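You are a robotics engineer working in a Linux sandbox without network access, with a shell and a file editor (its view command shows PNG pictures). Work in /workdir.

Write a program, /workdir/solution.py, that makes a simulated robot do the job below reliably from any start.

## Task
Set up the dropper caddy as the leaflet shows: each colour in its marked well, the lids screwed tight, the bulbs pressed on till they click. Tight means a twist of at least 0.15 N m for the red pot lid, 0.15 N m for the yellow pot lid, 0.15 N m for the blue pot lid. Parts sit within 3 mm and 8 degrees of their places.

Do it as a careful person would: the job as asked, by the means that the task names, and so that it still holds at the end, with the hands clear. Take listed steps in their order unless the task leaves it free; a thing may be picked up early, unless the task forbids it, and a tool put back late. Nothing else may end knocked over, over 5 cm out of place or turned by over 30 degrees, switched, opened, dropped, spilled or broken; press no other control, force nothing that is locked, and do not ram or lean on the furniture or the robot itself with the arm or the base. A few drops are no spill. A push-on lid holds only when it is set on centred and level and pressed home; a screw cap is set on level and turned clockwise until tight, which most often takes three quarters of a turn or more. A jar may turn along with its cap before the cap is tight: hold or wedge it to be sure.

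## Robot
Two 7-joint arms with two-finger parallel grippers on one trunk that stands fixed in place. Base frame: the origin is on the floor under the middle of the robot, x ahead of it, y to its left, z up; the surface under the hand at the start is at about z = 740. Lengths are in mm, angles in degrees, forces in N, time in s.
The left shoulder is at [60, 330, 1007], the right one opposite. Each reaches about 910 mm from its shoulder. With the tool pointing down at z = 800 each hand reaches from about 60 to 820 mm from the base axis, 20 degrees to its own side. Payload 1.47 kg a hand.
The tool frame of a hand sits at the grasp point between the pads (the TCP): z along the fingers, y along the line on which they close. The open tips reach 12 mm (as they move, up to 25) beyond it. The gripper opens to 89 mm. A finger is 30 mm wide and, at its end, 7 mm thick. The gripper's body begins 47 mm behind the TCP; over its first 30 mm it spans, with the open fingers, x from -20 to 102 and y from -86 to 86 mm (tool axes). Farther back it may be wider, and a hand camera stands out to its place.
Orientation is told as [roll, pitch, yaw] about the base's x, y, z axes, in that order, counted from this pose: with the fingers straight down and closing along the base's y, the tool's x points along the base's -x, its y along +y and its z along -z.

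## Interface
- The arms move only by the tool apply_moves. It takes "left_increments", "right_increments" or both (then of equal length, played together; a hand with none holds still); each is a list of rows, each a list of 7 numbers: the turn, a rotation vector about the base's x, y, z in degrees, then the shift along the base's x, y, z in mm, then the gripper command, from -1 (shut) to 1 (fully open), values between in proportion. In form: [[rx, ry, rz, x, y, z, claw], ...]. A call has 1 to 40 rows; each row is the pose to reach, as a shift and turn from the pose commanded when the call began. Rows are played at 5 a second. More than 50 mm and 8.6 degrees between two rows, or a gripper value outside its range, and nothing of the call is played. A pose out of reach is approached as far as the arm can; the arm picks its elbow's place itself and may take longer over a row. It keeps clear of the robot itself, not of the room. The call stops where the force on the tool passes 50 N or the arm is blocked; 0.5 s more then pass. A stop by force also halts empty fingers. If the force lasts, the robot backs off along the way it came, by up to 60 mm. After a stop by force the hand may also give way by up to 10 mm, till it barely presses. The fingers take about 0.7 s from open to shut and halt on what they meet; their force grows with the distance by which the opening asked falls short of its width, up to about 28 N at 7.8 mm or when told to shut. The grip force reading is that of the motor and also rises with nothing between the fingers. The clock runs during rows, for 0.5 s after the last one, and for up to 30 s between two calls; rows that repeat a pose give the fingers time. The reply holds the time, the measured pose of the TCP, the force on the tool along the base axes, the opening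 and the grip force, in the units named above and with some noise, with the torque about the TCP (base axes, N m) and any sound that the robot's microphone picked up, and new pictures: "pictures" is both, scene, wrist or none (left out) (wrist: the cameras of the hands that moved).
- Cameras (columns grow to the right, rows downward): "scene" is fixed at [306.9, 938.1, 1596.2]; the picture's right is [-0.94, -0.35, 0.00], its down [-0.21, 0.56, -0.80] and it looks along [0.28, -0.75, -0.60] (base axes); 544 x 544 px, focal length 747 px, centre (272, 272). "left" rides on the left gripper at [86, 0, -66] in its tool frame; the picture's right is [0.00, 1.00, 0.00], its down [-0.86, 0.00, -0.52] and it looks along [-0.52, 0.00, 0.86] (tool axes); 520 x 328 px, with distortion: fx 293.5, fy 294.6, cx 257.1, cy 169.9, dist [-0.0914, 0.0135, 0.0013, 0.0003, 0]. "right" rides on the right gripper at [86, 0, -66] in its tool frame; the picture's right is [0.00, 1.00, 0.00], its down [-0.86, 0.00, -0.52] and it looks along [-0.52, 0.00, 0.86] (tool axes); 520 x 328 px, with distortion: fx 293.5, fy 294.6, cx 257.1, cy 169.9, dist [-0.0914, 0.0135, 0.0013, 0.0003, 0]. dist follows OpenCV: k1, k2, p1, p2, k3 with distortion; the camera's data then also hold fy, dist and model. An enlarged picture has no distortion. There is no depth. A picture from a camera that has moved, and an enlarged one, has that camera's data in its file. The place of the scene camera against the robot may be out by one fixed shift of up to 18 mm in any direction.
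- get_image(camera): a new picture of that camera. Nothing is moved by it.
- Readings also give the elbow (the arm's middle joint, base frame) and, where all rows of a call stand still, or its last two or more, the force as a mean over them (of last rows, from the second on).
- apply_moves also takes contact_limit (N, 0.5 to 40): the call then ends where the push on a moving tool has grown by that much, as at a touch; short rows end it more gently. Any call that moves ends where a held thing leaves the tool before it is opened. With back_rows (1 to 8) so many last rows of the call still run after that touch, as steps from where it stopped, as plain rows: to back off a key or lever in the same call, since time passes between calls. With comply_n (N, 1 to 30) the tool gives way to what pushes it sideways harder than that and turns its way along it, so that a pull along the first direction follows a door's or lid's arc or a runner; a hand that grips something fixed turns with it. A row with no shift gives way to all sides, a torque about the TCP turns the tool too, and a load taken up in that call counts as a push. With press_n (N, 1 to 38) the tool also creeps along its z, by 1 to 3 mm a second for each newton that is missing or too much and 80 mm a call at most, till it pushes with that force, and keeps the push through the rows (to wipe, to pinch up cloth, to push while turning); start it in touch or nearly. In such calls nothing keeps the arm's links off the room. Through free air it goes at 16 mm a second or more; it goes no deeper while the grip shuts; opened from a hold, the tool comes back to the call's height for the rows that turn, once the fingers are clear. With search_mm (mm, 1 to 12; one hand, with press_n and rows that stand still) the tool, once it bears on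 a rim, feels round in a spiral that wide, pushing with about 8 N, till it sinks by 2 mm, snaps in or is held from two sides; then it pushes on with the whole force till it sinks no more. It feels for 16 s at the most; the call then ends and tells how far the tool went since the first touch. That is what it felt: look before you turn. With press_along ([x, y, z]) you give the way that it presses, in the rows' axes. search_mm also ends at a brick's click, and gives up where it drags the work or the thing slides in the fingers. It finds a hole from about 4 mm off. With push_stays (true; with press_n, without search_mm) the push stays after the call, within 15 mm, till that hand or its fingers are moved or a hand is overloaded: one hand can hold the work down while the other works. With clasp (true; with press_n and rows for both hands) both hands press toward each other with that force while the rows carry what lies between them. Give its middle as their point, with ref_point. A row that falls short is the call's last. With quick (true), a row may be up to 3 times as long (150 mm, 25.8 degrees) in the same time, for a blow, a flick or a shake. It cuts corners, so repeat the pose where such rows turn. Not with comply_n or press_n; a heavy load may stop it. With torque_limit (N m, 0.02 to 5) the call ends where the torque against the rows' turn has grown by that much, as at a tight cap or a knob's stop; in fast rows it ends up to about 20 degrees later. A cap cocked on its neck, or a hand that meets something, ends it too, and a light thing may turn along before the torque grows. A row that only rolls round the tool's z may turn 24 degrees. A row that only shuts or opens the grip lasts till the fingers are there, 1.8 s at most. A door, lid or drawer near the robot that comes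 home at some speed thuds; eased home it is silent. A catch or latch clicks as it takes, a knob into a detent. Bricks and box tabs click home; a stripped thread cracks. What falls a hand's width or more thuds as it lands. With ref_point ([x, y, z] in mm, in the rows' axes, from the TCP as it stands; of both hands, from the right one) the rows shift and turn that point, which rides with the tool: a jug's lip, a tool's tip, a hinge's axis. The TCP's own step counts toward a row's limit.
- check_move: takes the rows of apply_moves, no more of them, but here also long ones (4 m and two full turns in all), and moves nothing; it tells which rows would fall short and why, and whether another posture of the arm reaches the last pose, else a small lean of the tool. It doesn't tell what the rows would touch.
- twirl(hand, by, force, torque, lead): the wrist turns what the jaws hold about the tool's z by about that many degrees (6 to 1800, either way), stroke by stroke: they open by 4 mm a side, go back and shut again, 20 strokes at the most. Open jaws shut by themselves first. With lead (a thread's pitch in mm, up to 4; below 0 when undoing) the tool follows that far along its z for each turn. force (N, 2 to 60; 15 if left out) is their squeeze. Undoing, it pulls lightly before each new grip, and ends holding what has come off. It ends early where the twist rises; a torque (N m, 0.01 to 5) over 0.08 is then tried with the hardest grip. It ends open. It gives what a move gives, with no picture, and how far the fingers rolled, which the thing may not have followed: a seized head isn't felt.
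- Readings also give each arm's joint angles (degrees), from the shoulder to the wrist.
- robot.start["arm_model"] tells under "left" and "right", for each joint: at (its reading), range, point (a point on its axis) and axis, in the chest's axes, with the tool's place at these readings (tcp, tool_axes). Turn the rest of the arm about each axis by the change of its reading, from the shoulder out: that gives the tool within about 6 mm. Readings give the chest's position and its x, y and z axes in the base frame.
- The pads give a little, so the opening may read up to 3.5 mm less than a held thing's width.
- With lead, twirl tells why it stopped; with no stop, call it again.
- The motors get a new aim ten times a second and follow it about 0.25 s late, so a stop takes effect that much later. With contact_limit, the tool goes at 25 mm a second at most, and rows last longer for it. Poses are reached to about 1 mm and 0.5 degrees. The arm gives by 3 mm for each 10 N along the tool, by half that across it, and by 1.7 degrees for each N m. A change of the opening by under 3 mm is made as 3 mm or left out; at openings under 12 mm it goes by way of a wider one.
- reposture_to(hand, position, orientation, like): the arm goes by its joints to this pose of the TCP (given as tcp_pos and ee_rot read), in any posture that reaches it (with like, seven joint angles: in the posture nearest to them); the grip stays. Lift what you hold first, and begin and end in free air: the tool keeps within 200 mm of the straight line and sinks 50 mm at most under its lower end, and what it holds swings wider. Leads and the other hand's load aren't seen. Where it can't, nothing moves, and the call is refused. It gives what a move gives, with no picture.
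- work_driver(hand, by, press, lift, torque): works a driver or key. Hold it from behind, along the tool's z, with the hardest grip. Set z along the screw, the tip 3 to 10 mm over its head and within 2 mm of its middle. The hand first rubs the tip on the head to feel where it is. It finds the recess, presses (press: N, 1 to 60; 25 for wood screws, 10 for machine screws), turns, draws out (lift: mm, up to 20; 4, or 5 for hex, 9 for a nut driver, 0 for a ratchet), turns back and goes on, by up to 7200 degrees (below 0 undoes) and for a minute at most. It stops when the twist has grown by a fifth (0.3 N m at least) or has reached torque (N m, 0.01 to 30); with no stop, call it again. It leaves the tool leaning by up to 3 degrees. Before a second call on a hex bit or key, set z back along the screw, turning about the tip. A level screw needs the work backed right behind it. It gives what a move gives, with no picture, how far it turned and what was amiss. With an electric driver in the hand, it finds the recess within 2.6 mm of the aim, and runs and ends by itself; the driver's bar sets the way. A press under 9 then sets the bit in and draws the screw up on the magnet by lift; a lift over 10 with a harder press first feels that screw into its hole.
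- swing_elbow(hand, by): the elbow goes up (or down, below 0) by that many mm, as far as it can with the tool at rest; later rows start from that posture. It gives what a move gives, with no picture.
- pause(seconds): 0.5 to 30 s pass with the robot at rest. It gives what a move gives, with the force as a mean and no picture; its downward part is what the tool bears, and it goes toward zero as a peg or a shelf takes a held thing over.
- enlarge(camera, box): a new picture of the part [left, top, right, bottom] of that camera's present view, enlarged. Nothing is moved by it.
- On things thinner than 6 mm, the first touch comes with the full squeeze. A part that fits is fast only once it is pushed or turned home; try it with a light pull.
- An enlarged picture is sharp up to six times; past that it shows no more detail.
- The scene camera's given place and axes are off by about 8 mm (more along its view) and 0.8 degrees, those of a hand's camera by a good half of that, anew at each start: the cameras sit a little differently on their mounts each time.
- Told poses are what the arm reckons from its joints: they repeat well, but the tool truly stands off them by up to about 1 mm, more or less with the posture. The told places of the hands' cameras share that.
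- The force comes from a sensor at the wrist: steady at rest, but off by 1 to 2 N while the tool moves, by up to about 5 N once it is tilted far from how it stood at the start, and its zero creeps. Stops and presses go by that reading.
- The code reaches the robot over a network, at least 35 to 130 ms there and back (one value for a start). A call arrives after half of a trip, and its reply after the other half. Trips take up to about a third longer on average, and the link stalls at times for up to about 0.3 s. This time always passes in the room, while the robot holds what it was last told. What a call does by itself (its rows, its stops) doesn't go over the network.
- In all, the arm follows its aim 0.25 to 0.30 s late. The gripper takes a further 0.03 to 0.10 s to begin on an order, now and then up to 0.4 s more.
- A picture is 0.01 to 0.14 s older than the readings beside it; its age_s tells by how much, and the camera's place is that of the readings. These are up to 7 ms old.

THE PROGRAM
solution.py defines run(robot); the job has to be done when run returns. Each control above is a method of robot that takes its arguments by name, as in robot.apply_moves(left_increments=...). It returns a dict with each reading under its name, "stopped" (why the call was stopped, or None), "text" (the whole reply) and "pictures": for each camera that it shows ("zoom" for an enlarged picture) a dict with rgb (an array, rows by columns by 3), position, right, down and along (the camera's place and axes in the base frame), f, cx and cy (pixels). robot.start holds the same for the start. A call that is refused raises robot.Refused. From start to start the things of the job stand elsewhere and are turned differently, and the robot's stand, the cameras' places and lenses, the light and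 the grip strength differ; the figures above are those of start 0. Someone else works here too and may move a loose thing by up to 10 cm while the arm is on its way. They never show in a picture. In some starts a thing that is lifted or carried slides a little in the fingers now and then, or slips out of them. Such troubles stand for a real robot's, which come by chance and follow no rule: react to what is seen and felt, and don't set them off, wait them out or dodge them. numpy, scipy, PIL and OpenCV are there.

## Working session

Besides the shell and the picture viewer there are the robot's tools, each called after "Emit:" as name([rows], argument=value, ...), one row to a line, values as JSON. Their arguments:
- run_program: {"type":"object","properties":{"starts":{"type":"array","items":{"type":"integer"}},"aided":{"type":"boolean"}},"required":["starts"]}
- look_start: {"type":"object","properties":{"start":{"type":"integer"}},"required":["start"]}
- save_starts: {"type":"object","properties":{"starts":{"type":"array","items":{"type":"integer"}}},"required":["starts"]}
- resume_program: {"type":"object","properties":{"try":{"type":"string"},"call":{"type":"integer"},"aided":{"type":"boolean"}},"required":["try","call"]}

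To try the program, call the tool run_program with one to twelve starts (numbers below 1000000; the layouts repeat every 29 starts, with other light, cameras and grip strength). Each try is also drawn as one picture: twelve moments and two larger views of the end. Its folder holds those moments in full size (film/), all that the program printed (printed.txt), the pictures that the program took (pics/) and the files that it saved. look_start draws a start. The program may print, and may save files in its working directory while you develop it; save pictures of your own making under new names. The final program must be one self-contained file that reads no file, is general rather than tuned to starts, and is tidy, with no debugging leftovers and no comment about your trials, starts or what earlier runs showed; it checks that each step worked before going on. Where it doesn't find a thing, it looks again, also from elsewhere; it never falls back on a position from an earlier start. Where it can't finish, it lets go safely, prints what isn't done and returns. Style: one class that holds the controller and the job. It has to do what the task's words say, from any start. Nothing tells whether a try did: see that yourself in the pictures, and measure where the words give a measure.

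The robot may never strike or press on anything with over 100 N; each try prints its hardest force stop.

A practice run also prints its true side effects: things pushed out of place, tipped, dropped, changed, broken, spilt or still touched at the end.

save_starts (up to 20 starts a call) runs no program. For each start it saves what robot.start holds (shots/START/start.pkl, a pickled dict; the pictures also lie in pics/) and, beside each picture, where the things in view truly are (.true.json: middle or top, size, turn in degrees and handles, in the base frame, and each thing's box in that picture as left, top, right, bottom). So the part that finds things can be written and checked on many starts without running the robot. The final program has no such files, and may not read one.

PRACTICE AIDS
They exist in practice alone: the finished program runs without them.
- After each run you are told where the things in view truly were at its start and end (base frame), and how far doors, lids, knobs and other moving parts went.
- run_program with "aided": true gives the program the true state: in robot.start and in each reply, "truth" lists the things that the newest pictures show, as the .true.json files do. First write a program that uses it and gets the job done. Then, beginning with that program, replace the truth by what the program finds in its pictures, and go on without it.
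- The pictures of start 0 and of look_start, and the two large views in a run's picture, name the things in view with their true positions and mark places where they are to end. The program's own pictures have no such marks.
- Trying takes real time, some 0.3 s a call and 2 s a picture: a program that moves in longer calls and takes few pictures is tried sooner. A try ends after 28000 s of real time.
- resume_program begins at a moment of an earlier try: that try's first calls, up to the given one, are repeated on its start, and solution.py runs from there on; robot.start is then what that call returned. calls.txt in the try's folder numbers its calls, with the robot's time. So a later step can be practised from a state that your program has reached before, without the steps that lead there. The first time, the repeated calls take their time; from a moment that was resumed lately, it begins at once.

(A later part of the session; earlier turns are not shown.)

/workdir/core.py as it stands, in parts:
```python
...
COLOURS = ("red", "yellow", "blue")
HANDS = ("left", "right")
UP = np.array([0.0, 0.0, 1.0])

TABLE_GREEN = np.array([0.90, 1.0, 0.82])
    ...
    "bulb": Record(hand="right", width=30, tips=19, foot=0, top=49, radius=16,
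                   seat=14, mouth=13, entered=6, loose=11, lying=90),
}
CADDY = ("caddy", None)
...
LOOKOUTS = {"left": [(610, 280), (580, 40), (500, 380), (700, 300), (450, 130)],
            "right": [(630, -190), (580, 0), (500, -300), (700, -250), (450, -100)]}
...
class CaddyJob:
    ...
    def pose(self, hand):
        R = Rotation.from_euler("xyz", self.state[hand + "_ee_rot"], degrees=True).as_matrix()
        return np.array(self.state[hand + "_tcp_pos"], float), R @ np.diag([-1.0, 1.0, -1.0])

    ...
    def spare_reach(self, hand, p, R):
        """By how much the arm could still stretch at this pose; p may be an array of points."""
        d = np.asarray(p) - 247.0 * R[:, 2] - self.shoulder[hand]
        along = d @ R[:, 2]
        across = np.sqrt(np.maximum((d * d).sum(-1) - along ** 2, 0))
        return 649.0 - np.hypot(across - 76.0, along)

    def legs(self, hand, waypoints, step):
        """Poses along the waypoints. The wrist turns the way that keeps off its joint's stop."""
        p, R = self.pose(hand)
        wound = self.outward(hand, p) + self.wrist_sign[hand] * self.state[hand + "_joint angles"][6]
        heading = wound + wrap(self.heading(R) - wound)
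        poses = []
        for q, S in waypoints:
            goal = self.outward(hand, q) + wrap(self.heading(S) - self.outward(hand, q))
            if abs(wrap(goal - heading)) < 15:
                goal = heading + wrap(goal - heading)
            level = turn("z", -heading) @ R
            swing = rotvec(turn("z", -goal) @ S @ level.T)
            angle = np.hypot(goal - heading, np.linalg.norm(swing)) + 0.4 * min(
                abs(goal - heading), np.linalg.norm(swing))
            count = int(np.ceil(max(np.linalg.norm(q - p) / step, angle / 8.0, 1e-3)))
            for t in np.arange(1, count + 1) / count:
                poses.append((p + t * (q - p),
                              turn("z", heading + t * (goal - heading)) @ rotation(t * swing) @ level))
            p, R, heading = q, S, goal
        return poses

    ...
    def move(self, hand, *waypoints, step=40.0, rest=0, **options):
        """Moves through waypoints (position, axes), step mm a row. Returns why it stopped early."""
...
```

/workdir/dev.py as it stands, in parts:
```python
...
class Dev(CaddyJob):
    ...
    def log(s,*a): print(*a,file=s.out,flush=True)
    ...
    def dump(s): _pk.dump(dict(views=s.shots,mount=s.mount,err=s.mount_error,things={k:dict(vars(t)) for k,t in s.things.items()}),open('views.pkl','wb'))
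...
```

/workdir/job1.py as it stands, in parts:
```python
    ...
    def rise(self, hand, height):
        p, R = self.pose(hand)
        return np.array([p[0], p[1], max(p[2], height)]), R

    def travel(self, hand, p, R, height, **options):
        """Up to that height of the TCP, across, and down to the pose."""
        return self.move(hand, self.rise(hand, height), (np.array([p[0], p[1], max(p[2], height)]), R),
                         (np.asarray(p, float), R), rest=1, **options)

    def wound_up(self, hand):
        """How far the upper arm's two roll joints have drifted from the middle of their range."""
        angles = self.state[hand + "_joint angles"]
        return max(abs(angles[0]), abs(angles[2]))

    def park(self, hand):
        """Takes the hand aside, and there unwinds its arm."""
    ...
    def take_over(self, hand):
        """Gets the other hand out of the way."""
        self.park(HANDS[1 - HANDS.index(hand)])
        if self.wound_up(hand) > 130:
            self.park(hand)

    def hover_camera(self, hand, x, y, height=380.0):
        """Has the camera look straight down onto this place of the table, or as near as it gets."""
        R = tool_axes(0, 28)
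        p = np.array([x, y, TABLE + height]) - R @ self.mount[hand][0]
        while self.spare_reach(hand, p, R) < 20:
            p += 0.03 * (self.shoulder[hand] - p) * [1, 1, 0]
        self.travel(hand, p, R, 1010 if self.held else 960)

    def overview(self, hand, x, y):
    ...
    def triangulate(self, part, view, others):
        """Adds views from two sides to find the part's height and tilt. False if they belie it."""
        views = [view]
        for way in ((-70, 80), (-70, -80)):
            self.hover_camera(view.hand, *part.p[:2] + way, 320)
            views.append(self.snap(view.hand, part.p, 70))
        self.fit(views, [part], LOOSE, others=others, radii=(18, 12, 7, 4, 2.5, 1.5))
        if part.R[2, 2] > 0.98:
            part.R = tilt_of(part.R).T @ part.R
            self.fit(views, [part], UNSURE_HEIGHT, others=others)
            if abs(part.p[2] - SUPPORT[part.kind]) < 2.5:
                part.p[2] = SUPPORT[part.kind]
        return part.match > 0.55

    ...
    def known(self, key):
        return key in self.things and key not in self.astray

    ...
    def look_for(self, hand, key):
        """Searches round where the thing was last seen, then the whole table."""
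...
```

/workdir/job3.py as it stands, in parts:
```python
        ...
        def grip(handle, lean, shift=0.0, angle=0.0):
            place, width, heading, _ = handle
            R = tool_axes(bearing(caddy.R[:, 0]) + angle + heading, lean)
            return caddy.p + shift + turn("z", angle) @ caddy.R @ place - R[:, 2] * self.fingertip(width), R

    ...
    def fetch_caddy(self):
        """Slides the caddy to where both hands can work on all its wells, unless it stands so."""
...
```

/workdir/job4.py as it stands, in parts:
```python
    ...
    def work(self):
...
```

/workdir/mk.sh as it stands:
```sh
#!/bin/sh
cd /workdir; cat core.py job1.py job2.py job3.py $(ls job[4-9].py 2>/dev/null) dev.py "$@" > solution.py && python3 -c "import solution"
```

```bash
cd /workdir && cat job3.py job4.py final_tail.py
```

```text
    def handles(self):
        """Where the caddy can be taken: by a wall between two empty wells, or by a pot in a well.

        Yields the place of the fingertips in the caddy's frame, the width there, the heading
        against the caddy, and the things that the hand may come close to.
        """
        caddy = self.things[CADDY]
        for k, colour in enumerate(COLOURS):
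            stack = self.stack(colour)
            if k and not stack and not self.stack(COLOURS[k - 1]):
                for heading in (-90, 90):
                    yield ((k - 1.5) * WELL_PITCH, WELL_Y, -11), 39.4, heading, [caddy]
            if len(stack) in (1, 2):
                for heading in (0, 90, 180, 270):
                    yield ((k - 1) * WELL_PITCH, WELL_Y, 12), 44.0, heading, [caddy, *stack]

    def slide_caddy(self, shift, angle):
        """Takes the caddy by its best handle and slides it over the table."""
        caddy, opening = self.things[CADDY], 68.0

        def grip(handle, lean, shift=0.0, angle=0.0):
            place, width, heading, _ = handle
            R = tool_axes(bearing(caddy.R[:, 0]) + angle + heading, lean)
            return caddy.p + shift + turn("z", angle) @ caddy.R @ place - R[:, 2] * self.fingertip(width), R

        def merit(plan):
            hand, handle, lean = plan
            return 10 * (hand == "left") - 0.3 * lean + sum(
                self.merit(hand, *grip(handle, lean, *way), opening, handle[3]) for way in ((), (shift, angle)))

        hand, handle, lean = max(product(HANDS, self.handles(), (0, 12, 24)), key=merit)
        self.take_over(hand)
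        self.opening[hand] = opening
        if self.approach(hand, CADDY, lambda: grip(handle, lean)):
            self.jaws(hand, 0)
            if abs(self.width(hand) - handle[1]) < 4:
                self.move(hand, grip(handle, lean, shift, angle), step=10, rest=1)
                self.note(self.thing(*CADDY, caddy.p + shift, turn("z", angle) @ caddy.R))
            self.let_go(hand, opening)
            if self.spot(self.snap(hand), CADDY) is not None:
                return
        self.look_for(hand, CADDY)

    def ill_placed(self):
        """Whether the caddy has come to stand too far out for the arms, and can be fetched."""
        return (self.known(CADDY) and np.linalg.norm(self.things[CADDY].p - self.berth) > 15
                and self.strain(np.array([self.seat("pot", c)[:2] for c in COLOURS])) > 45
                and any(self.handles()))

    def fetch_caddy(self):
        """Slides the caddy to where both hands can work on all its wells, unless it stands so."""
        caddy = self.things[CADDY]
        for _ in range(3):
            if not self.ill_placed():
                break
            self.take_over("left")
            views = [self.overview("left", *caddy.p[:2] + way) for way in ((-190, 0), (-40, 0))]
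            if self.spot(views[-1], CADDY) is None:
                self.look_for("left", CADDY)
                continue
            x, y, angle = self.plan_slide(views)
            if np.hypot(x, y) + 2 * abs(angle) < 15:
                break
            self.slide_caddy(np.array([x, y, 0]), angle)
        self.berth = caddy.p

    # ------------------------------------------------------------------ taking parts

    def approach(self, hand, key, grip):
        """Brings the open hand round the thing; grip() gives the pose for where it now is."""
        size = 200.0 if key == CADDY else 60.0
        p, R = grip()
        self.travel(hand, p + UP * 55, R, max(self.height_over(self.pose(hand)[0], p, 70) + 45, p[2] + 55))
        if self.spot(self.snap(hand, p, size), key) is None:
            return False
        p, R = grip()
        touched = self.move(hand, (p + UP * 45, R), (p, R), step=5, rest=1, contact_limit=5)
        if touched:
            self.bumps += [self.pose(hand)[0] + R @ [0, side * (self.width(hand) / 2 + 4), 18] for side in (1, -1)]
        if touched or self.spot(self.snap(hand, p, size), key, within=6) is None:
            self.move(hand, self.rise(hand, p[2] + 55))
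            return False
        if np.linalg.norm(grip()[0] - self.pose(hand)[0]) > 1.5:
            self.move(hand, grip(), rest=1)
        self.bumps.clear()
        return True

    def let_go(self, hand, opening):
        self.held = None
        self.jaws(hand, opening)
        self.move(hand, self.rise(hand, self.pose(hand)[0][2] + 60), step=20, rest=1)

    def grip_pose(self, kind, origin, tilt, heading, lean):
        """The pose of the tool on a part with that origin and tilt; a great lean holds it from its side."""
        size, R, a = PARTS[kind], tool_axes(heading, lean), np.radians(lean)
        back, past = (0.35 * lean, 0.0) if lean < 45 else (0.0, 0.27 * size.width)
        height = size.tips + (15 - back) * np.sin(a) + past * np.cos(a)
        return origin + tilt @ (UP * height - R @ [-back, 0, self.fingertip(size.width) - past]), tilt @ R

    def best_heading(self, kind, origin, axes, lean, ignore):
        """The merit and the heading of the best grip pose; a pot is held by its flats."""
        size, tilt = PARTS[kind], tilt_of(axes)
        if axes[2, 2] < 0.7:
            headings = [bearing(axes[:, 2])]
        elif kind == "pot":
            headings = bearing(tilt.T @ axes[:, 0]) + np.arange(0, 360, 90)
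        else:
            headings = self.outward(size.hand, origin) + np.arange(-120, 121, 15)
        return max((self.merit(size.hand, *self.grip_pose(kind, origin, tilt, h, lean), size.width + 22,
                               ignore, size.mouth + 40), h) for h in headings)

    def seat_heading(self, part, lean):
        caddy = self.things[CADDY]
        return self.best_heading(part.kind, self.seat(part.kind, part.colour), caddy.R, lean,
                                 [part, caddy, *self.stack(part.colour)])

    def plan_grip(self, part):
        """The lean and the heading with which to take the part, so that it can also be put in place."""
        plans = []
        for lean in (0, 10, 20, 30) if part.R[2, 2] > 0.7 else (70, 80, 90):
            merit, heading = self.best_heading(part.kind, part.p, part.R, lean, [part])
            plans.append((merit + self.seat_heading(part, lean)[0] - 0.8 * lean, lean, heading))
        return max(plans)[1:]

    def pick(self, part):
        """Takes the part. A bulb is squeezed only once it is off its peg, which it would clamp."""
        size = PARTS[part.kind]
        hand = size.hand
        lean, heading = self.plan_grip(part)
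        p, R = self.grip_pose(part.kind, part.p, tilt_of(part.R), heading, lean)
        place, axes = part.R.T @ (p - part.p), part.R.T @ R
        opening = size.width + (9 if self.bumps else 22)
        self.opening[hand] = opening
        if not self.approach(hand, (part.kind, part.colour), lambda: (part.p + part.R @ place, part.R @ axes)):
            return False
        self.jaws(hand, 22 if part.kind == "bulb" else 0)
        if not -7 < self.width(hand) - size.width < 4:
            self.let_go(hand, opening)
            return False
        p, R = self.pose(hand)
        squared = R.T @ tilt_of(part.R) @ turn("z", self.heading(tilt_of(part.R).T @ R))
        self.held = Record(part=part, hand=hand, lean=lean, source=(p, R), axes=squared,
                           offset=R.T @ (part.p - p) * [1, 0, 1])
        if part.kind == "bulb":
            for _ in range(3):
                if not self.move(hand, (p + UP * 16, R), step=3):
                    break
            self.jaws(hand, 0)
        return True

    def holding(self):
        size = PARTS[self.held.part.kind]
        return 0.55 * size.width < self.width(self.held.hand) < size.width + 12

    def check_hold(self, view):
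        """Measures how far the held part has slid between the fingers. A bulb is flattened."""
        held, part = self.held, self.held.part
        flat = np.diag([1, min(view.width / 30.4, 1) if part.kind == "bulb" else 1, 1])
        seen = self.thing(part.kind, part.colour, part.p, view.R @ flat @ held.axes)
        self.fit([view], [seen], SLIDING, others=self.stack(part.colour), with_fingers=False,
                 radii=(8, 5, 3, 2, 1.5))
        if seen.match > 0.35 and not -1.5 < seen.p[2] - part.p[2] < 3:
            held.offset = held.offset + view.R.T @ (seen.p - part.p)

    def carry(self, p, R):
        """Carries the held part low over whatever is in the way. False if it is lost."""
        held, part = self.held, self.held.part
        sweep, margin = (45, 15) if held.lean < 45 else (250, 40)
        hang = max(-(S @ held.offset)[2] for S in (R, self.pose(held.hand)[1])) - PARTS[part.kind].foot
        for _ in range(3):
            if not self.holding():
                return False
            floor = self.height_over(part.p, p, sweep, [part])
            if not self.travel(held.hand, p, R, floor + margin + hang, step=25):
                break
            self.jaws(held.hand, 0)
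        return self.holding()

    def put_back(self):
        """Frees the hand: sets the part down where it came from, or notes where it was lost."""
        hand, part, (p, R) = self.held.hand, self.held.part, self.held.source
        size = PARTS[part.kind]
        if self.carry(p + UP * (size.mouth + 15), R):
            self.move(hand, (p - UP * 2, R), step=4, contact_limit=4)
        self.let_go(hand, size.width + 22)
        seat = self.seat(part.kind, part.colour)
        if np.linalg.norm((part.p - seat)[:2]) < 6:
            part.p, part.R = seat + UP * size.loose, self.things[CADDY].R
        else:
            self.astray.add((part.kind, part.colour))

    # ------------------------------------------------------------------ putting parts in place

    def over_seat(self, heading, lift):
        """The pose of the tool that holds the part upright, that high over its seat."""
        held, part = self.held, self.held.part
        R = tool_axes(heading, held.lean)
        R = tilt_of(R @ held.axes).T @ R
        if part.kind == "pot":
            R = turn("z", wrap(bearing(self.things[CADDY].R[:, 0]) - bearing(R @ held.axes[:, 0]), 90)) @ R
        return self.seat(part.kind, part.colour) + UP * lift - R @ held.offset, R

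    def caddy_in_place(self, hand, within=12.0):
        """Takes a look at the caddy. A hand that holds a part from its side can't see it."""
        return self.held.lean > 45 or self.spot(self.snap(hand), CADDY, within) is not None

    def line_up(self):
        """Brings the held part just over its seat. Returns the heading; None if that fails."""
        hand, part = self.held.hand, self.held.part
        size, seat = PARTS[part.kind], self.seat(part.kind, part.colour)
        heading = self.seat_heading(part, self.held.lean)[1]
        skyline = max([CADDY_TOP] + [self.things[key].p[2] + PARTS[key[0]].top for key in self.placed])
        hover = max(size.mouth + 36, skyline + 6 - size.foot - seat[2])
        if self.ill_placed() or not self.carry(*self.over_seat(heading, hover)):
            return None
        if not self.caddy_in_place(hand):
            self.look_for(hand, CADDY)
            return None
        view = self.snap(hand, part.p + UP * (size.foot / 2 - 10), 55)
        if part.kind in ("lid", "bulb"):
            below = self.stack(part.colour)[-1]
            self.spot(view, (below.kind, below.colour), within=3)
        self.check_hold(view)
        touched = self.move(hand, *(self.over_seat(heading, lift) for lift in (hover - 6, size.mouth + 4)),
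                            step=5, rest=1, contact_limit=4)
        return heading if not touched and self.caddy_in_place(hand, 3) else None

    def insert(self):
        """Lowers the part till it touches, and feels for the opening if that is too early."""
        hand, part = self.held.hand, self.held.part
        heading = self.line_up()
        if heading is None or not self.move(hand, self.over_seat(heading, -6), step=4, contact_limit=4):
            return False
        depth = self.seat(part.kind, part.colour)[2] + PARTS[part.kind].entered
        for options in ({"press_n": 10 if part.kind == "bulb" else 6}, {"press_n": 10, "search_mm": 5}):
            if self.holding() and part.p[2] > depth:
                self.move(hand, rest=5, press_along=[0, 0, -1], **options)
        return self.holding() and part.p[2] <= depth

    def sits(self, part):
        """Looks whether the part is in its place: from where the hand is, else from elsewhere."""
        size, key = PARTS[part.kind], (part.kind, part.colour)
        for way in (None, (-120, 0), (0, 130)):
            if way:
                self.hover_camera(size.hand, *part.p[:2] + way, 330)
            if self.spot(self.snap(size.hand, part.p + UP * size.top / 2), key, within=3.5) is not None:
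                return True
            if self.spot(self.snap(size.hand), CADDY) is None:
                self.look_for(size.hand, CADDY)
        return False

    # ------------------------------------------------------------------ fastening

    def swing_range(self, p, ignore):
        """The widest run of headings that the upright left hand can sweep at this point."""
        headings = self.outward("left", p) + np.arange(-120, 121, 10)
        free = [self.room(p, tool_axes(h), 60, ignore) > 4 for h in headings]
        runs = [(b - a, a, b) for a in range(len(free)) for b in range(a, len(free)) if all(free[a:b + 1])]
        _, first, last = max(runs, default=(0, 10, 14))
        return headings[first], headings[last]

    def twist(self, angle, step, **options):
        """Turns the left hand clockwise. Returns how far it got and whether it was stopped."""
        before = self.heading(self.pose("left")[1])
        count = min(int(np.ceil(angle / step)), 39)
        rows = [[0, 0, -a, 0, 0, 0, -1] for a in np.linspace(0, angle, count + 1)[1:]]
        stopped = self.call("apply_moves", left_increments=rows + rows[-1:], **options)["stopped"]
        return wrap(before - self.heading(self.pose("left")[1])), bool(stopped)

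    def screw(self, lid):
        """Turns the lid, stroke by stroke, till it holds against the hand at rest.

        A lid that binds too early is cocked; it is undone again, as is one that never binds.
        """
        pot = self.things["pot", lid.colour]
        p = pot.p + UP * (61.5 + self.fingertip(43))
        low, high = self.swing_range(p, [lid, pot])
        stroke = 0 if self.held.lean else (self.heading(self.pose("left")[1]) - low + 30) % 360 - 30
        self.held = None
        total, snug, tight = 0.0, False, False
        for _ in range(45):
            if stroke < 10:
                stroke = min(high - low, 60 if snug else 360)
                self.jaws("left", 60)
                self.move("left", (p + UP * 2, tool_axes(low + stroke)))
                self.move("left", (p, tool_axes(low + stroke)), rest=1)
                self.jaws("left", 0)
            if abs(self.width("left") - PARTS["lid"].width) > 5:
                return False
            if snug:
                turned = self.twist(2.5, 2.5)[0]
                tight = self.state["left_ft_torque"][2] > TIGHT
                snug = self.state["left_ft_torque"][2] > 0.05
            else:
                angle, step = (min(150, 460 - total), 6) if total < 440 else (110, 3)
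                turned, snug = self.twist(min(stroke, angle), step, press_n=4, torque_limit=0.12)
            total, stroke = total + turned, stroke - turned
            if tight or total > 1000:
                break
        if tight and total > 270:
            return True
        self.call("twirl", hand="left", by=-min(total, 540) - 60, force=28, lead=-3)
        return False

    def click(self, bulb):
        """Presses the bulb harder and harder till it is heard to snap on; at last from above."""
        for force in (22, 27, 32):
            if not self.snapped:
                self.move("right", rest=5, press_n=force, press_along=[0, 0, -1])
        if not self.snapped:
            heading, lean = self.heading(self.pose("right")[1]), min(self.held.lean, 20)
            self.let_go("right", 48)
            self.opening["right"] = 0
            R = tool_axes(heading, lean)
            p = self.seat("bulb", bulb.colour) + UP * PARTS["bulb"].top - R[:, 2] * self.fingertip(0)
            self.travel("right", p + UP * 25, R, p[2] + 25)
            self.move("right", (p, R), step=4, contact_limit=4)
            self.move("right", rest=5, press_n=30, press_along=[0, 0, -1])
            self.move("right", self.rise("right", p[2] + 10))
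        return self.snapped

    # ------------------------------------------------------------------ the job

    def install(self, kind, colour):
        """One attempt to get this part into its place. True when nothing more can be done for it."""
        key, size = (kind, colour), PARTS[kind]
        self.take_over(size.hand)
        if not self.known(CADDY) and not self.look_for(size.hand, CADDY):
            raise RuntimeError("the caddy isn't to be found")
        self.fetch_caddy()
        self.take_over(size.hand)
        if not self.known(key) and not self.look_for(size.hand, key):
            return False
        part = self.things[key]
        if not self.pick(part):
            self.astray.add(key)
            return False
        self.snapped = False
        if not any(self.holding() and self.insert() for _ in range(3)):
            self.put_back()
            return False
        fast = self.screw(part) if kind == "lid" else self.click(part) if kind == "bulb" else True
        self.let_go(size.hand, size.width + 18)
        part.p, part.R = self.seat(kind, colour), turn("z", bearing(part.R[:, 0]))
        if kind == "lid" and not fast:
            part.p = part.p + UP * size.loose
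            return False
        self.placed.append(key)
        if not self.sits(part):
            self.placed.remove(key)
            self.astray.add(key)
            return False
        if fast:
            self.done.add(key)
        return True

    def assemble(self):
        """The leaflet's steps in their order. Nothing is put onto a part that isn't done."""
        self.get_acquainted()
        for level, kind in enumerate(PARTS):
            for colour in COLOURS:
                if all((below, colour) in self.done for below in list(PARTS)[:level]):
                    self.bumps.clear()
                    for _ in range(ATTEMPTS):
                        if self.install(kind, colour):
                            break

    def work(self):
        try:
            self.assemble()
        except (RuntimeError, self.robot.Refused) as trouble:
            print("Stopped:", trouble)
        with suppress(self.robot.Refused):
            if self.held:
                self.put_back()
            for hand in HANDS:
                self.jaws(hand, max(self.opening[hand], 60))
                self.park(hand)
        missing = [f"{colour} {kind}" for kind in PARTS for colour in COLOURS if (kind, colour) not in self.done]
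        print("Not done: " + ", ".join(missing) if missing else "The caddy is set up.")


def run(robot):
    CaddyJob(robot).work()
```

```bash
cd /workdir && cat dev.py e13.py e12.py e9.py st.py s2.py
```

```text
import pickle as _pk, time as _tm
_NAME={'pot':'dye pot','lid':'pot lid','stem':'dropper stem','bulb':'dropper bulb'}
class Dev(CaddyJob):
    def __init__(s,robot):
        s.truth={t['name']:t for t in robot.start.get('truth',[])}; s.shots=[]; s.out=open('trace.txt','w'); s.n=0
        super().__init__(robot); s.tap(robot)
    def tap(s,real):
        class Tap:
            Refused=real.Refused; start=real.start
            def __getattr__(_,name):
                def f(**kw):
                    r=getattr(real,name)(**kw); s.n+=1
                    for t in r.get('truth',[]) or []: s.truth[t['name']]=t
                    if name not in('enlarge','get_image','check_move'):
                        h=kw.get('hand') or ('left' if 'left_increments' in kw else 'right')
                        o={k:v for k,v in kw.items() if 'increments' not in k and k!='hand'}
                        ex=[l for l in r['text'].split('\n') if not l.startswith(('left_','right_','t:','chest','left joints','right joints'))]
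                        s.log(f"#{s.n} {name[:5]} {h[0]} t={r['t']} p={r[h+'_tcp_pos']} r={r[h+'_ee_rot']} F={r.get(h+'_mean force',r[h+'_force'])} T={r[h+'_ft_torque']} w={r[h+'_gripper_width']} g={r[h+'_grasp_force']} j={[round(a) for a in r[h+'_joint angles']]} {o or ''} {' | '.join(ex).replace('the commanded pose now lies on the row','').replace('the force on the tool changed by as much as was asked','TOUCH')[:300]}")
                    return r
                return f
        s.robot=Tap()
    def log(s,*a): print(*a,file=s.out,flush=True)
    def snap(s,hand,*a,**k):
        v=super().snap(hand,*a,**k)
        d=dict(vars(v)); d['rgb']=np.round(v.rgb).astype(np.uint8); d.update(n=s.n,truth=dict(s.truth),err=s.mount_error[hand].copy(),things={k:dict(vars(t)) for k,t in s.things.items()})
        v.n=s.n; s.shots.append(d); s.log(f'#{s.n} snap {hand} view {len(s.shots)-1}')
        return v
    def tr(s,t):
        T=s.truth.get('dropper caddy base' if t.kind=='caddy' else t.colour+' '+_NAME[t.kind])
        return '' if T is None else f" true {T['centre'][:2]} z{T['foot_top_z']} yaw {T['yaw']} tilt {T['tilt']}"
    def txt(s,t): return f"{t.colour or ''} {t.kind} {np.round(t.p,1).tolist()} yaw {bearing(t.R[:,0]):.1f} tilt {np.degrees(np.arccos(min(1,t.R[2,2]))):.1f} match {t.match:.2f} seen {t.seen:.2f}"+s.tr(t)
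    def fit(s,views,things,*a,**k):
        super().fit(views,things,*a,**k)
        if not getattr(s,'quiet',0):
            for t in things: s.log('   fit',s.txt(t))
            if k.get('mount'): s.log('   mount',np.round(s.mount_error[views[0].hand],2))
    def candidates(s,*a,**k):
        s.quiet=1; r=super().candidates(*a,**k); s.quiet=0
        for t in sorted(r,key=lambda t:-t.match)[:2]:
            if t.match>.4: s.log('   cand',s.txt(t))
        return r
    def caddy_candidates(s,*a,**k):
        s.quiet=1; r=super().caddy_candidates(*a,**k); s.quiet=0
        for t in sorted(r,key=lambda t:-t.match)[:1]: s.log('   cand',s.txt(t))
        return r
    def check_hold(s,view):
        o=s.held.offset.copy(); s.quiet=1; super().check_hold(view); s.quiet=0
        s.log('   hold',round((view.R@(s.held.offset-o))[2],1),1,s.txt(s.held.part))
    def install(s,kind,colour):
        s.log('INSTALL',kind,colour,'call',s.n); 
        if colour=='red' and (kind,colour) not in getattr(s,'tried',()): s.check(kind)
        s.tried=getattr(s,'tried',())+((kind,colour),); s.total=0
        r=super().install(kind,colour); s.log('DONE' if r else 'NOTE failed',(kind,colour),(kind,colour) in s.done); return r
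    def twist(s,*a,**k):
        r=super().twist(*a,**k); s.total+=r[0]; s.log('  total',round(s.total)); return r
    def insert(s):
        r=super().insert(); s.log('INSERT' if r else 'NOTE insert failed',s.txt(s.held.part)); return r
    def look_for(s,hand,key):
        s.log('LOOK',key); r=super().look_for(hand,key); s.log('NOTE look',key,r,s.txt(s.things[key]) if r else ''); return r
    def plan_grip(s,part):
        r=super().plan_grip(part); s.log('   plan',np.round(r),np.round(s.seat_heading(part,r[0]))); return r
    drops={}
    def carry(s,p,R):
        part=s.held.part; f=s.drops.pop((part.kind,part.colour),None)
        if f is not None:
            h=s.held.hand; q,S=s.pose(h); z=s.height_over(part.p,p,45,[part])+15-PARTS[part.kind].foot+q[2]-part.p[2]
            m=q+f*(p-q); m[2]=max(z,p[2]) if f>0.1 else z; s.travel(h,m,S if f<1 else R,z,step=25); s.jaws(h,s.width(h)+14); s.call('pause',seconds=1); s.jaws(h,0); s.log('NOTE dropped',part.kind,part.colour,np.round(part.p))
        return super().carry(p,R)
    def dump(s): _pk.dump(dict(views=s.shots,mount=s.mount,err=s.mount_error,things={k:dict(vars(t)) for k,t in s.things.items()}),open('views.pkl','wb'))
    def check(s,name):
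        d={k:v for k,v in vars(s).items() if k not in('robot','out','shots')}
        _pk.dump(d,open(f'ck_{name}.pkl','wb')); s.log('CHECKPOINT',name,'call',s.n); 
    @classmethod
    def resume(cls,robot,path):
        d=_pk.load(open(path,'rb')); s=cls.__new__(cls); vars(s).update(d); s.shots=[]; s.out=open('trace.txt','w'); s.tap(robot); return s

class Faults(Dev):
    shove=None; cock=None; mute=None
    def install(s,kind,colour):
        if s.shove==(kind,colour):
            s.shove=None; c=s.things[CADDY]; old=s.thing(*CADDY,c.p,c.R)
            s.log('NOTE shove'); s.slide_caddy(np.array([min(95,s.back-c.p[0]-135*abs(c.R[0,0])-50*abs(c.R[0,1])),0,0.]),6.0); s.log('NOTE shoved',s.txt(c)); s.note(old)
        return super().install(kind,colour)
    def twist(s,*a,**k):
        r=super().twist(*a,**k)
        if s.cock and s.tried[-1]==s.cock and s.total>140:
            s.state['left_ft_torque']=[0,0,.3]
            if a[0]==2.5: s.cock=None; s.log('NOTE faked cocked at',s.total)
            return r[0],True
        return r
    def move(s,hand,*w,**k):
        if s.mute and s.tried[-1:]==(s.mute,) and k.get('press_n') in(22,27,32): s.log('NOTE muted'); return None
        return super().move(hand,*w,**k)

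def run(robot):
    j=Faults(robot); j.tried=(); rs=np.random.RandomState(int(abs(robot.start['left_tcp_pos'][0])*10)+1)
    j.shove=[('pot','blue'),('lid','red'),('lid','blue'),('stem','yellow')][rs.randint(4)]; j.cock=('lid','yellow'); j.mute=('bulb','yellow')
    j.drops={(k,'blue'):rs.choice([0,rs.uniform(0.2,0.9),1]) for k in ('stem','bulb')}
    j.log('NOTE',j.shove,j.drops)
    try: j.work()
    finally: j.dump()

def run(robot):
    j=Dev(robot); rs=np.random.RandomState(int(abs(robot.start['left_tcp_pos'][0])*10)+1)
    cs=rs.permutation(3); ks=[k for k in PARTS if k!='lid']
    j.drops={(k,COLOURS[c]):rs.choice([0,rs.uniform(0.2,0.9),rs.uniform(0.2,0.9),1]) for k,c in zip(ks,cs)}; j.log('DROPS',j.drops)
    try: j.work()
    finally: j.dump()

def run(robot):
    j=Dev(robot)
    try: j.work()
    finally: j.dump()
import sys,re,glob,numpy as np
for run in sorted(glob.glob(f'runs/{sys.argv[1]}_*'),key=lambda r:int(r.split('start')[1])):
    L=open(run+'/trace.txt').read().split('\n'); out=[]
    for l in L:
        m=re.match(r'\s+hold (\S+) (\S+) (\w+) (\w+) \[(.*?)\].*?(?:true \[(.*?)\] z\[(.*?),.*tilt (\d+))?$',l)
        if m:
            e=''
            if m[6]:
                p=np.array(eval(m[5])); t=np.array(eval(m[6])); z=float(m[7])+(66 if m[4]=='stem' else 0); d=np.linalg.norm(t-p[:2])
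                if d>1.8 or abs(z-p[2])>1.5 or int(m[8])>1: e=f'true(xy{d:.1f},z{z-p[2]:.1f},tilt{m[8]})'
            if e or abs(float(m[1]))>1.5 or float(m[2])<.4: out.append(f'{m[3][0]}{m[4]} hold {m[1]} m{m[2]} {e}')
        if l.startswith('DONE') and (' False' in l or 'None' in l): out.append(l[:60])
        if l.startswith(('GAVE','END','NOTE','Traceback')): out.append(re.sub('match.*true','true',l)[:150])
        if re.search('left the tool|thud|crack|blocked|50 N|reach',l): out.append(l.split(' r=')[0]+' '+l.split(' j=')[1][:130])
    print(run[5:],sum(l.startswith('DONE') for l in L),'done;',''.join('\n    '+o for o in out))
import sys,re,glob,numpy as np
for run in sorted(glob.glob(f'runs/{sys.argv[1]}_*'),key=lambda r:int(r.split('start')[1])):
    L=open(run+'/trace.txt').read().split('\n'); tot=[];tq=[];pr=[];g=[];ver=[];went=[];last=None;sn=[]
    for i,l in enumerate(L):
        if l.startswith('  total'): last=l.split()[1]
        if l.startswith("DONE ('lid'"):
            tot.append(last); k=[x for x in L[i-8:i] if 'T=[' in x and 'w=4' in x]; tq.append(re.search(r'T=\[.*?, .*?, (.*?)\]',k[-1])[1] if k else '?')
        if 'snap' in l and 'heard' in l: sn.append(re.search(r"press_n': (\d+)",l)[1] if 'press_n' in l else 'touch')
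        if l.startswith('DONE'): ver.append(l.split()[-1][:3])
        m=re.search(r'first touch: (.{0,60})',l)
        if m: went.append(m[1])
        m=re.search(r' g=([\d.]+)',l)
        if m: g.append(float(m[1]))
    print(run[9:],'tot',*tot,'tq',*tq,'snap',*sn,'g',max(g),'ver',*ver); 
    for w in went: print('      ',w)
```

```bash
cd /workdir && grep -n "stretched" runs/021_*/trace.txt | cut -c1-420 | head -24
```

```text
runs/021_start0/trace.txt:516:#284 apply r t=526.3 p=[748.2, -66.5, 856.5] r=[-0.1, 10.1, 137.1] F=[-0.5, 0.3, 0.3] T=[-0.08, -0.07, 0.01] w=43.2 g=0.1 j=[28, 73, -20, 23, 10, 81, 64]  right hand out of reach, approached as far as the arm can: row 9 (row 9: the arm is stretched; short by 24.0 mm and 7.0 degrees)
runs/021_start0/trace.txt:519:#286 apply r t=527.6 p=[747.8, -66.9, 852.8] r=[-0.2, 9.6, 136.6] F=[-0.1, 0.1, -0.1] T=[-0.04, -0.03, 0.01] w=43.2 g=0.1 j=[28, 71, -18, 28, 8, 79, 65] {'contact_limit': 5} right hand out of reach, approached as far as the arm can: row 2 (row 2: the arm is stretched; short by 6.0 mm and 1.0 degrees)
runs/021_start0/trace.txt:522:#288 apply r t=529.4 p=[749.6, -66.4, 836.1] r=[-0.5, 9.2, 135.3] F=[-0.2, 0.1, 0.0] T=[-0.03, -0.03, 0.01] w=43.2 g=0.0 j=[26, 76, -17, 20, 8, 81, 66]  right hand out of reach, approached as far as the arm can: row 1 (row 1: the arm is stretched; short by 9.0 mm and 1.0 degrees)
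runs/021_start0/trace.txt:525:#291 apply r t=534.4 p=[747.6, -67.3, 855.2] r=[-0.5, 9.2, 135.3] F=[-0.1, 0.1, 0.1] T=[-0.03, -0.03, 0.0] w=42.8 g=0.1 j=[27, 73, -17, 21, 8, 82, 66]  right hand out of reach, approached as far as the arm can: row 2 (row 2: the arm is stretched; short by 20.0 mm and 0.0 degrees)
runs/021_start0/trace.txt:529:#292 apply r t=535.4 p=[747.0, -68.1, 869.4] r=[-0.8, 9.3, 135.2] F=[-0.2, 0.2, -0.1] T=[-0.06, -0.02, 0.02] w=42.8 g=0.1 j=[27, 70, -14, 26, 5, 81, 66]  right hand out of reach, approached as far as the arm can: row 1 (row 1: the arm is stretched; short by 22.0 mm and 0.0 degrees)
runs/021_start0/trace.txt:543:#298 apply r t=538.6 p=[745.9, -68.5, 877.2] r=[-0.8, 9.3, 135.2] F=[-0.1, -0.1, 0.3] T=[-0.01, -0.02, 0.02] w=42.8 g=0.0 j=[26, 70, -14, 23, 5, 82, 66]  right hand out of reach, approached as far as the arm can: row 1 (row 1: the arm is stretched; short by 20.0 mm and 0.0 degrees)
runs/021_start0/trace.txt:545:#300 apply r t=539.6 p=[743.9, -69.1, 887.3] r=[-0.8, 9.3, 135.2] F=[-0.4, 0.2, 0.2] T=[-0.05, -0.05, 0.0] w=42.8 g=0.1 j=[26, 67, -12, 28, 2, 81, 67]  right hand out of reach, approached as far as the arm can: row 1 (row 1: the arm is stretched; short by 19.0 mm and 0.0 degrees)
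runs/021_start0/trace.txt:555:#302 apply r t=541.5 p=[744.5, -68.7, 883.3] r=[-0.7, 9.3, 135.2] F=[-0.2, -0.3, 0.1] T=[0.03, -0.01, 0.02] w=42.8 g=0.1 j=[26, 69, -11, 24, 2, 82, 67]  right hand out of reach, approached as far as the arm can: row 2 (row 2: the arm is stretched; short by 31.0 mm and 3.0 degrees)
runs/021_start0/trace.txt:558:#304 apply r t=542.6 p=[744.4, -68.3, 878.3] r=[-0.7, 9.3, 134.7] F=[-0.1, 0.1, 0.2] T=[-0.03, -0.02, 0.0] w=42.8 g=0.0 j=[25, 73, -12, 18, 3, 85, 68] {'contact_limit': 5} right hand out of reach, approached as far as the arm can: row 2 (row 2: the arm is stretched; short by 4.0 mm and 0.0 degrees)
runs/021_start0/trace.txt:561:#306 apply r t=543.6 p=[745.1, -68.6, 864.7] r=[-0.6, 8.4, 134.2] F=[-0.2, -0.1, 0.0] T=[-0.01, -0.04, 0.01] w=42.8 g=0.1 j=[26, 71, -10, 24, 2, 82, 68]  right hand out of reach, approached as far as the arm can: row 1 (row 1: the arm is stretched; short by 23.0 mm and 1.0 degrees)
runs/021_start0/trace.txt:564:#309 apply r t=547.4 p=[743.8, -69.5, 876.2] r=[-0.7, 8.4, 134.2] F=[-0.1, 0.1, 0.2] T=[-0.03, -0.02, 0.01] w=42.8 g=0.0 j=[25, 70, -9, 24, 1, 82, 68]  right hand out of reach, approached as far as the arm can: row 1 (row 1: the arm is stretched; short by 9.0 mm and 0.0 degrees)
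runs/021_start0/trace.txt:568:#310 apply r t=548.2 p=[742.4, -70.0, 884.7] r=[-0.7, 8.4, 134.2] F=[-0.1, 0.3, 0.0] T=[-0.07, -0.03, 0.0] w=42.8 g=0.0 j=[25, 69, -9, 24, 1, 84, 68]  right hand out of reach, approached as far as the arm can: row 1 (row 1: the arm is stretched; short by 17.0 mm and 0.0 degrees)
runs/021_start0/trace.txt:579:#317 apply r t=550.2 p=[740.3, -71.0, 896.8] r=[-0.7, 8.4, 134.2] F=[-0.2, 0.0, 0.2] T=[-0.03, -0.04, 0.01] w=42.8 g=0.1 j=[25, 69, -9, 21, 1, 86, 68]  right hand out of reach, approached as far as the arm can: row 1 (row 1: the arm is stretched; short by 25.0 mm and 0.0 degrees)
runs/021_start0/trace.txt:581:#319 apply r t=551.5 p=[739.0, -71.2, 908.0] r=[-0.9, 8.5, 134.2] F=[-0.2, 0.1, 0.3] T=[-0.04, -0.04, 0.01] w=42.8 g=0.0 j=[25, 68, -9, 23, 0, 86, 68]  right hand out of reach, approached as far as the arm can: row 1 (row 1: the arm is stretched; short by 21.0 mm and 0.0 degrees)
runs/021_start0/trace.txt:591:#321 apply r t=554.4 p=[741.0, -70.1, 897.9] r=[-1.2, 8.1, 133.6] F=[0.2, 0.2, 0.2] T=[-0.05, 0.01, -0.01] w=42.8 g=0.0 j=[25, 70, -9, 20, 1, 86, 68]  right hand out of reach, approached as far as the arm can: row 2 (row 2: the arm is stretched; short by 21.0 mm and 1.0 degrees)
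runs/021_start0/trace.txt:594:#323 apply r t=555.7 p=[741.1, -69.8, 887.9] r=[-1.2, 7.6, 133.7] F=[0.0, 0.1, 0.1] T=[-0.04, -0.01, 0.01] w=42.8 g=0.0 j=[24, 72, -8, 17, 1, 87, 68] {'contact_limit': 5} right hand out of reach, approached as far as the arm can: row 3 (row 3: the arm is stretched; short by 6.0 mm and 0.0 degrees)
runs/021_start0/trace.txt:597:#325 apply r t=557.0 p=[744.3, -67.9, 857.9] r=[-1.0, 6.9, 133.2] F=[-0.1, -0.3, 0.5] T=[0.02, -0.02, 0.01] w=42.8 g=0.1 j=[24, 73, -8, 20, 2, 83, 69]  right hand out of reach, approached as far as the arm can: row 2 (row 2: the arm is stretched; short by 31.0 mm and 1.0 degrees)
runs/021_start0/trace.txt:600:#328 apply r t=561.0 p=[741.8, -69.0, 878.5] r=[-1.1, 7.0, 133.1] F=[0.1, 0.1, -0.1] T=[-0.03, 0.0, 0.01] w=42.8 g=0.0 j=[24, 71, -8, 21, 1, 84, 69]  right hand out of reach, approached as far as the arm can: row 2 (row 2: the arm is stretched; short by 21.0 mm and 0.0 degrees)
runs/021_start5/trace.txt:276:#155 apply l t=279.6 p=[646.3, -14.0, 998.8] r=[0.2, 0.0, 149.4] F=[-0.4, -0.3, -0.5] T=[0.04, -0.06, -0.01] w=42.7 g=26.5 j=[29, 58, 7, 24, -6, 98, 1]  left hand out of reach, approached as far as the arm can: row 4 (row 4: the arm is stretched; short by 12.0 mm and 0.0 degrees)
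```

```bash
cd /workdir && cat > /tmp/sp.py <<'E'
import re,glob,numpy as np
from scipy.spatial.transform import Rotation
def spare(h,p,r):
    R=Rotation.from_euler('xyz',r,degrees=True).as_matrix()@np.diag([-1.,1,-1])
    d=np.array(p)-247*R[:,2]-np.array([60,330 if h=='l' else -330,1007]); a=d@R[:,2]; c=np.sqrt(d@d-a*a)
    return 649-np.hypot(c-76,a)
for f in sorted(glob.glob('runs/0[12]*/trace.txt')):
    out=[];mn=99
    for l in open(f):
        m=re.match(r'#(\d+) apply (\w) t=\S+ p=(\[.*?\]) r=(\[.*?\])',l)
        if m:
            s=spare(m[2],eval(m[3]),eval(m[4]))
            if 'stretched' in l: out.append(round(s,1))
            else: mn=min(mn,s)
    if f>='runs/018': print(f,round(mn,1),out)
E
python3 /tmp/sp.py; grep -c . runs/020_start29/calls.txt; grep -l "out of reach" runs/020_*/* 2>/dev/null | head; ls runs/020_start29
```

```text
runs/018_start0/trace.txt 28.3 []
runs/018_start12/trace.txt 24.8 []
runs/018_start13/trace.txt 23.1 []
runs/018_start14/trace.txt 29.6 []
runs/018_start15/trace.txt 22.8 []
runs/018_start16/trace.txt 38.8 []
runs/018_start17/trace.txt 54.1 []
runs/018_start18/trace.txt 22.7 []
runs/018_start19/trace.txt 36.4 []
runs/018_start31/trace.txt 21.8 []
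runs/018_start35/trace.txt 24.3 []
runs/018_start36/trace.txt 26.6 []
runs/019_start0/trace.txt 28.1 []
runs/019_start13/trace.txt 23.7 []
runs/019_start18/trace.txt 23.7 []
runs/019_start19/trace.txt 22.7 []
runs/019_start3/trace.txt 50.3 []
runs/019_start8/trace.txt 28.7 []
runs/021_start0/trace.txt 0.2 [np.float64(0.4), np.float64(0.6), np.float64(0.4), np.float64(0.3), np.float64(0.5), np.float64(0.4), np.float64(0.6), np.float64(0.2), np.float64(0.7), np.float64(0.2), np.float64(0.3), np.float64(0.3), np.float64(0.3), np.float64(0.2), np.float64(0.3), np.float64(1.3), np.float64(0.3), np.float64(0.3)]
runs/021_start15/trace.txt 29.9 []
runs/021_start17/trace.txt 17.9 []
runs/021_start5/trace.txt 19.7 [np.float64(-0.3)]
294
calls.txt
film
film.png
pics
printed.txt
solution.py
```

```bash
cd /workdir && python3 - <<'E'
import re
def sub(f,a,b):
    s=open(f).read(); assert s.count(a)==1,(f,a,s.count(a)); open(f,'w').write(s.replace(a,b))
sub('core.py','seat=14, mouth=13, entered=6, loose=11, lying=90)','seat=14, mouth=13, entered=6, loose=2, lying=90)')
sub('core.py','''    def legs(self, hand, waypoints, step):''','''    def within_reach(self, hand, p, R, spare=4.0):
        """The pose, drawn in toward the shoulder as far as is needed to reach it."""
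        p = np.array(p, float)
        for _ in range(100):
            if self.spare_reach(hand, p, R) < spare:
                p[:2] += 0.01 * (self.shoulder[hand] - p)[:2]
        return p, R

    def legs(self, hand, waypoints, step):''')
sub('job1.py','''        return np.array([p[0], p[1], max(p[2], height)]), R

    def travel(self, hand, p, R, height, **options):
        """Up to that height of the TCP, across, and down to the pose."""
        return self.move(hand, self.rise(hand, height), (np.array([p[0], p[1], max(p[2], height)]), R),
                         (np.asarray(p, float), R), rest=1, **options)
''','''        return self.within_reach(hand, [p[0], p[1], max(p[2], height)], R)

    def travel(self, hand, p, R, height, **options):
        """Up to that height of the TCP, across, and down to the pose."""
        above = self.within_reach(hand, [p[0], p[1], max(p[2], height)], R)
        return self.move(hand, self.rise(hand, height), above, (p, R), rest=1, **options)
''')
sub('job1.py','if self.wound_up(hand) > 130:','if self.wound_up(hand) > 90:')
sub('job1.py','''        while self.spare_reach(hand, p, R) < 20:
            p += 0.03 * (self.shoulder[hand] - p) * [1, 1, 0]
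        self.travel(hand, p, R, 1010 if self.held else 960)
''','''        self.travel(hand, *self.within_reach(hand, p, R, 25), 1010 if self.held else 960)
''')
sub('job1.py','SUPPORT[part.kind]) < 2.5:','SUPPORT[part.kind]) < 3.2:')
sub('job3.py','''        p, R = grip()
        self.travel(hand, p + UP * 55, R,''','''        p, R = grip()
        if self.spare_reach(hand, p + UP * 55, R) < 1:
            return False
        self.travel(hand, p + UP * 55, R,''')
sub('job4.py','''        self.fetch_caddy()
        self.take_over(size.hand)
        if not self.known(key) and not self.look_for(size.hand, key):
            return False
        part = self.things[key]
''','''        self.fetch_caddy()
        self.take_over(size.hand)
        if not self.known(key) and not self.look_for(size.hand, key):
            return False
        self.take_over(size.hand)
        part = self.things[key]
''')
E
python3 - <<'E'
import re,glob
for f in sorted(glob.glob('/workdir/runs/018*/trace.txt')):
    mx={'l':0,'r':0}; rep=0
    for l in open(f):
        m=re.match(r'#(\d+) (\w+) (\w) .* j=(\[.*?\])',l)
        if m:
            j=eval(m[4]); mx[m[3]]=max(mx[m[3]],abs(j[0]),abs(j[2])); rep+=m[2]=='repos'
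    print(f[14:],mx,rep)
E
```

```text
018_start0/trace.txt {'l': 43, 'r': 61} 0
018_start12/trace.txt {'l': 111, 'r': 52} 0
018_start13/trace.txt {'l': 144, 'r': 137} 2
018_start14/trace.txt {'l': 41, 'r': 49} 0
018_start15/trace.txt {'l': 51, 'r': 77} 1
018_start16/trace.txt {'l': 44, 'r': 36} 0
018_start17/trace.txt {'l': 47, 'r': 36} 0
018_start18/trace.txt {'l': 55, 'r': 46} 0
018_start19/trace.txt {'l': 40, 'r': 36} 0
018_start31/trace.txt {'l': 48, 'r': 53} 0
018_start35/trace.txt {'l': 45, 'r': 47} 0
018_start36/trace.txt {'l': 50, 'r': 51} 0
```

```bash
cd /workdir && python3 - <<'E'
def sub(f,a,b):
    s=open(f).read(); assert s.count(a)==1,(f,a,s.count(a)); open(f,'w').write(s.replace(a,b))
sub('core.py','HANDS = ("left", "right")\n','HANDS = ("left", "right")\nOTHER = {"left": "right", "right": "left"}\n')
sub('job1.py','self.park(HANDS[1 - HANDS.index(hand)])','self.park(OTHER[hand])')
sub('job1.py','"""Gets the other hand out of the way."""','"""Gets the other hand out of the way, and this one out of a wound-up posture."""')
sub('job1.py','''        self.astray.add(key)
        places = LOOKOUTS[hand] + LOOKOUTS[HANDS[1 - HANDS.index(hand)]][:2]
''','''        self.astray.add(key)
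        self.park(OTHER[hand])
        places = LOOKOUTS[hand] + LOOKOUTS[OTHER[hand]][:2]
''')
sub('job4.py','''        self.take_over(size.hand)
        if not self.known(CADDY) and not self.look_for(size.hand, CADDY):
            raise RuntimeError("the caddy isn't to be found")
        self.fetch_caddy()
        self.take_over(size.hand)
        if not self.known(key)''','''        if not self.known(CADDY) and not self.look_for(size.hand, CADDY):
            raise RuntimeError("the caddy isn't to be found")
        self.fetch_caddy()
        if not self.known(key)''')
E
cat > e14.py <<'E'

class Faults(Dev):
    cock=None
    def twist(s,*a,**k):
        if s.cock and s.tried[-1]==s.cock: a=(min(a[0],70),)+a[1:]
        r=super().twist(*a,**k)
        if s.cock and s.tried[-1]==s.cock and s.total>60:
            s.state['left_ft_torque']=[0,0,.3]
            if a[0]==2.5: s.cock=None; s.log('NOTE faked cocked at',s.total)
            return r[0],True
        return r

def run(robot):
    j=Faults(robot); j.tried=(); rs=np.random.RandomState(int(abs(robot.start['left_tcp_pos'][0])*10)+2)
    j.cock=('lid','yellow')
    j.drops={('bulb','blue'):1,('bulb','red'):0,('lid','red'):rs.choice([0,1]),('pot','yellow'):rs.choice([0,1]),('stem','yellow'):rs.choice([0,1])}
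    j.log('NOTE',j.drops)
    try: j.work()
    finally: j.dump()
E
./mk.sh e14.py
```

```text
(no output)
```

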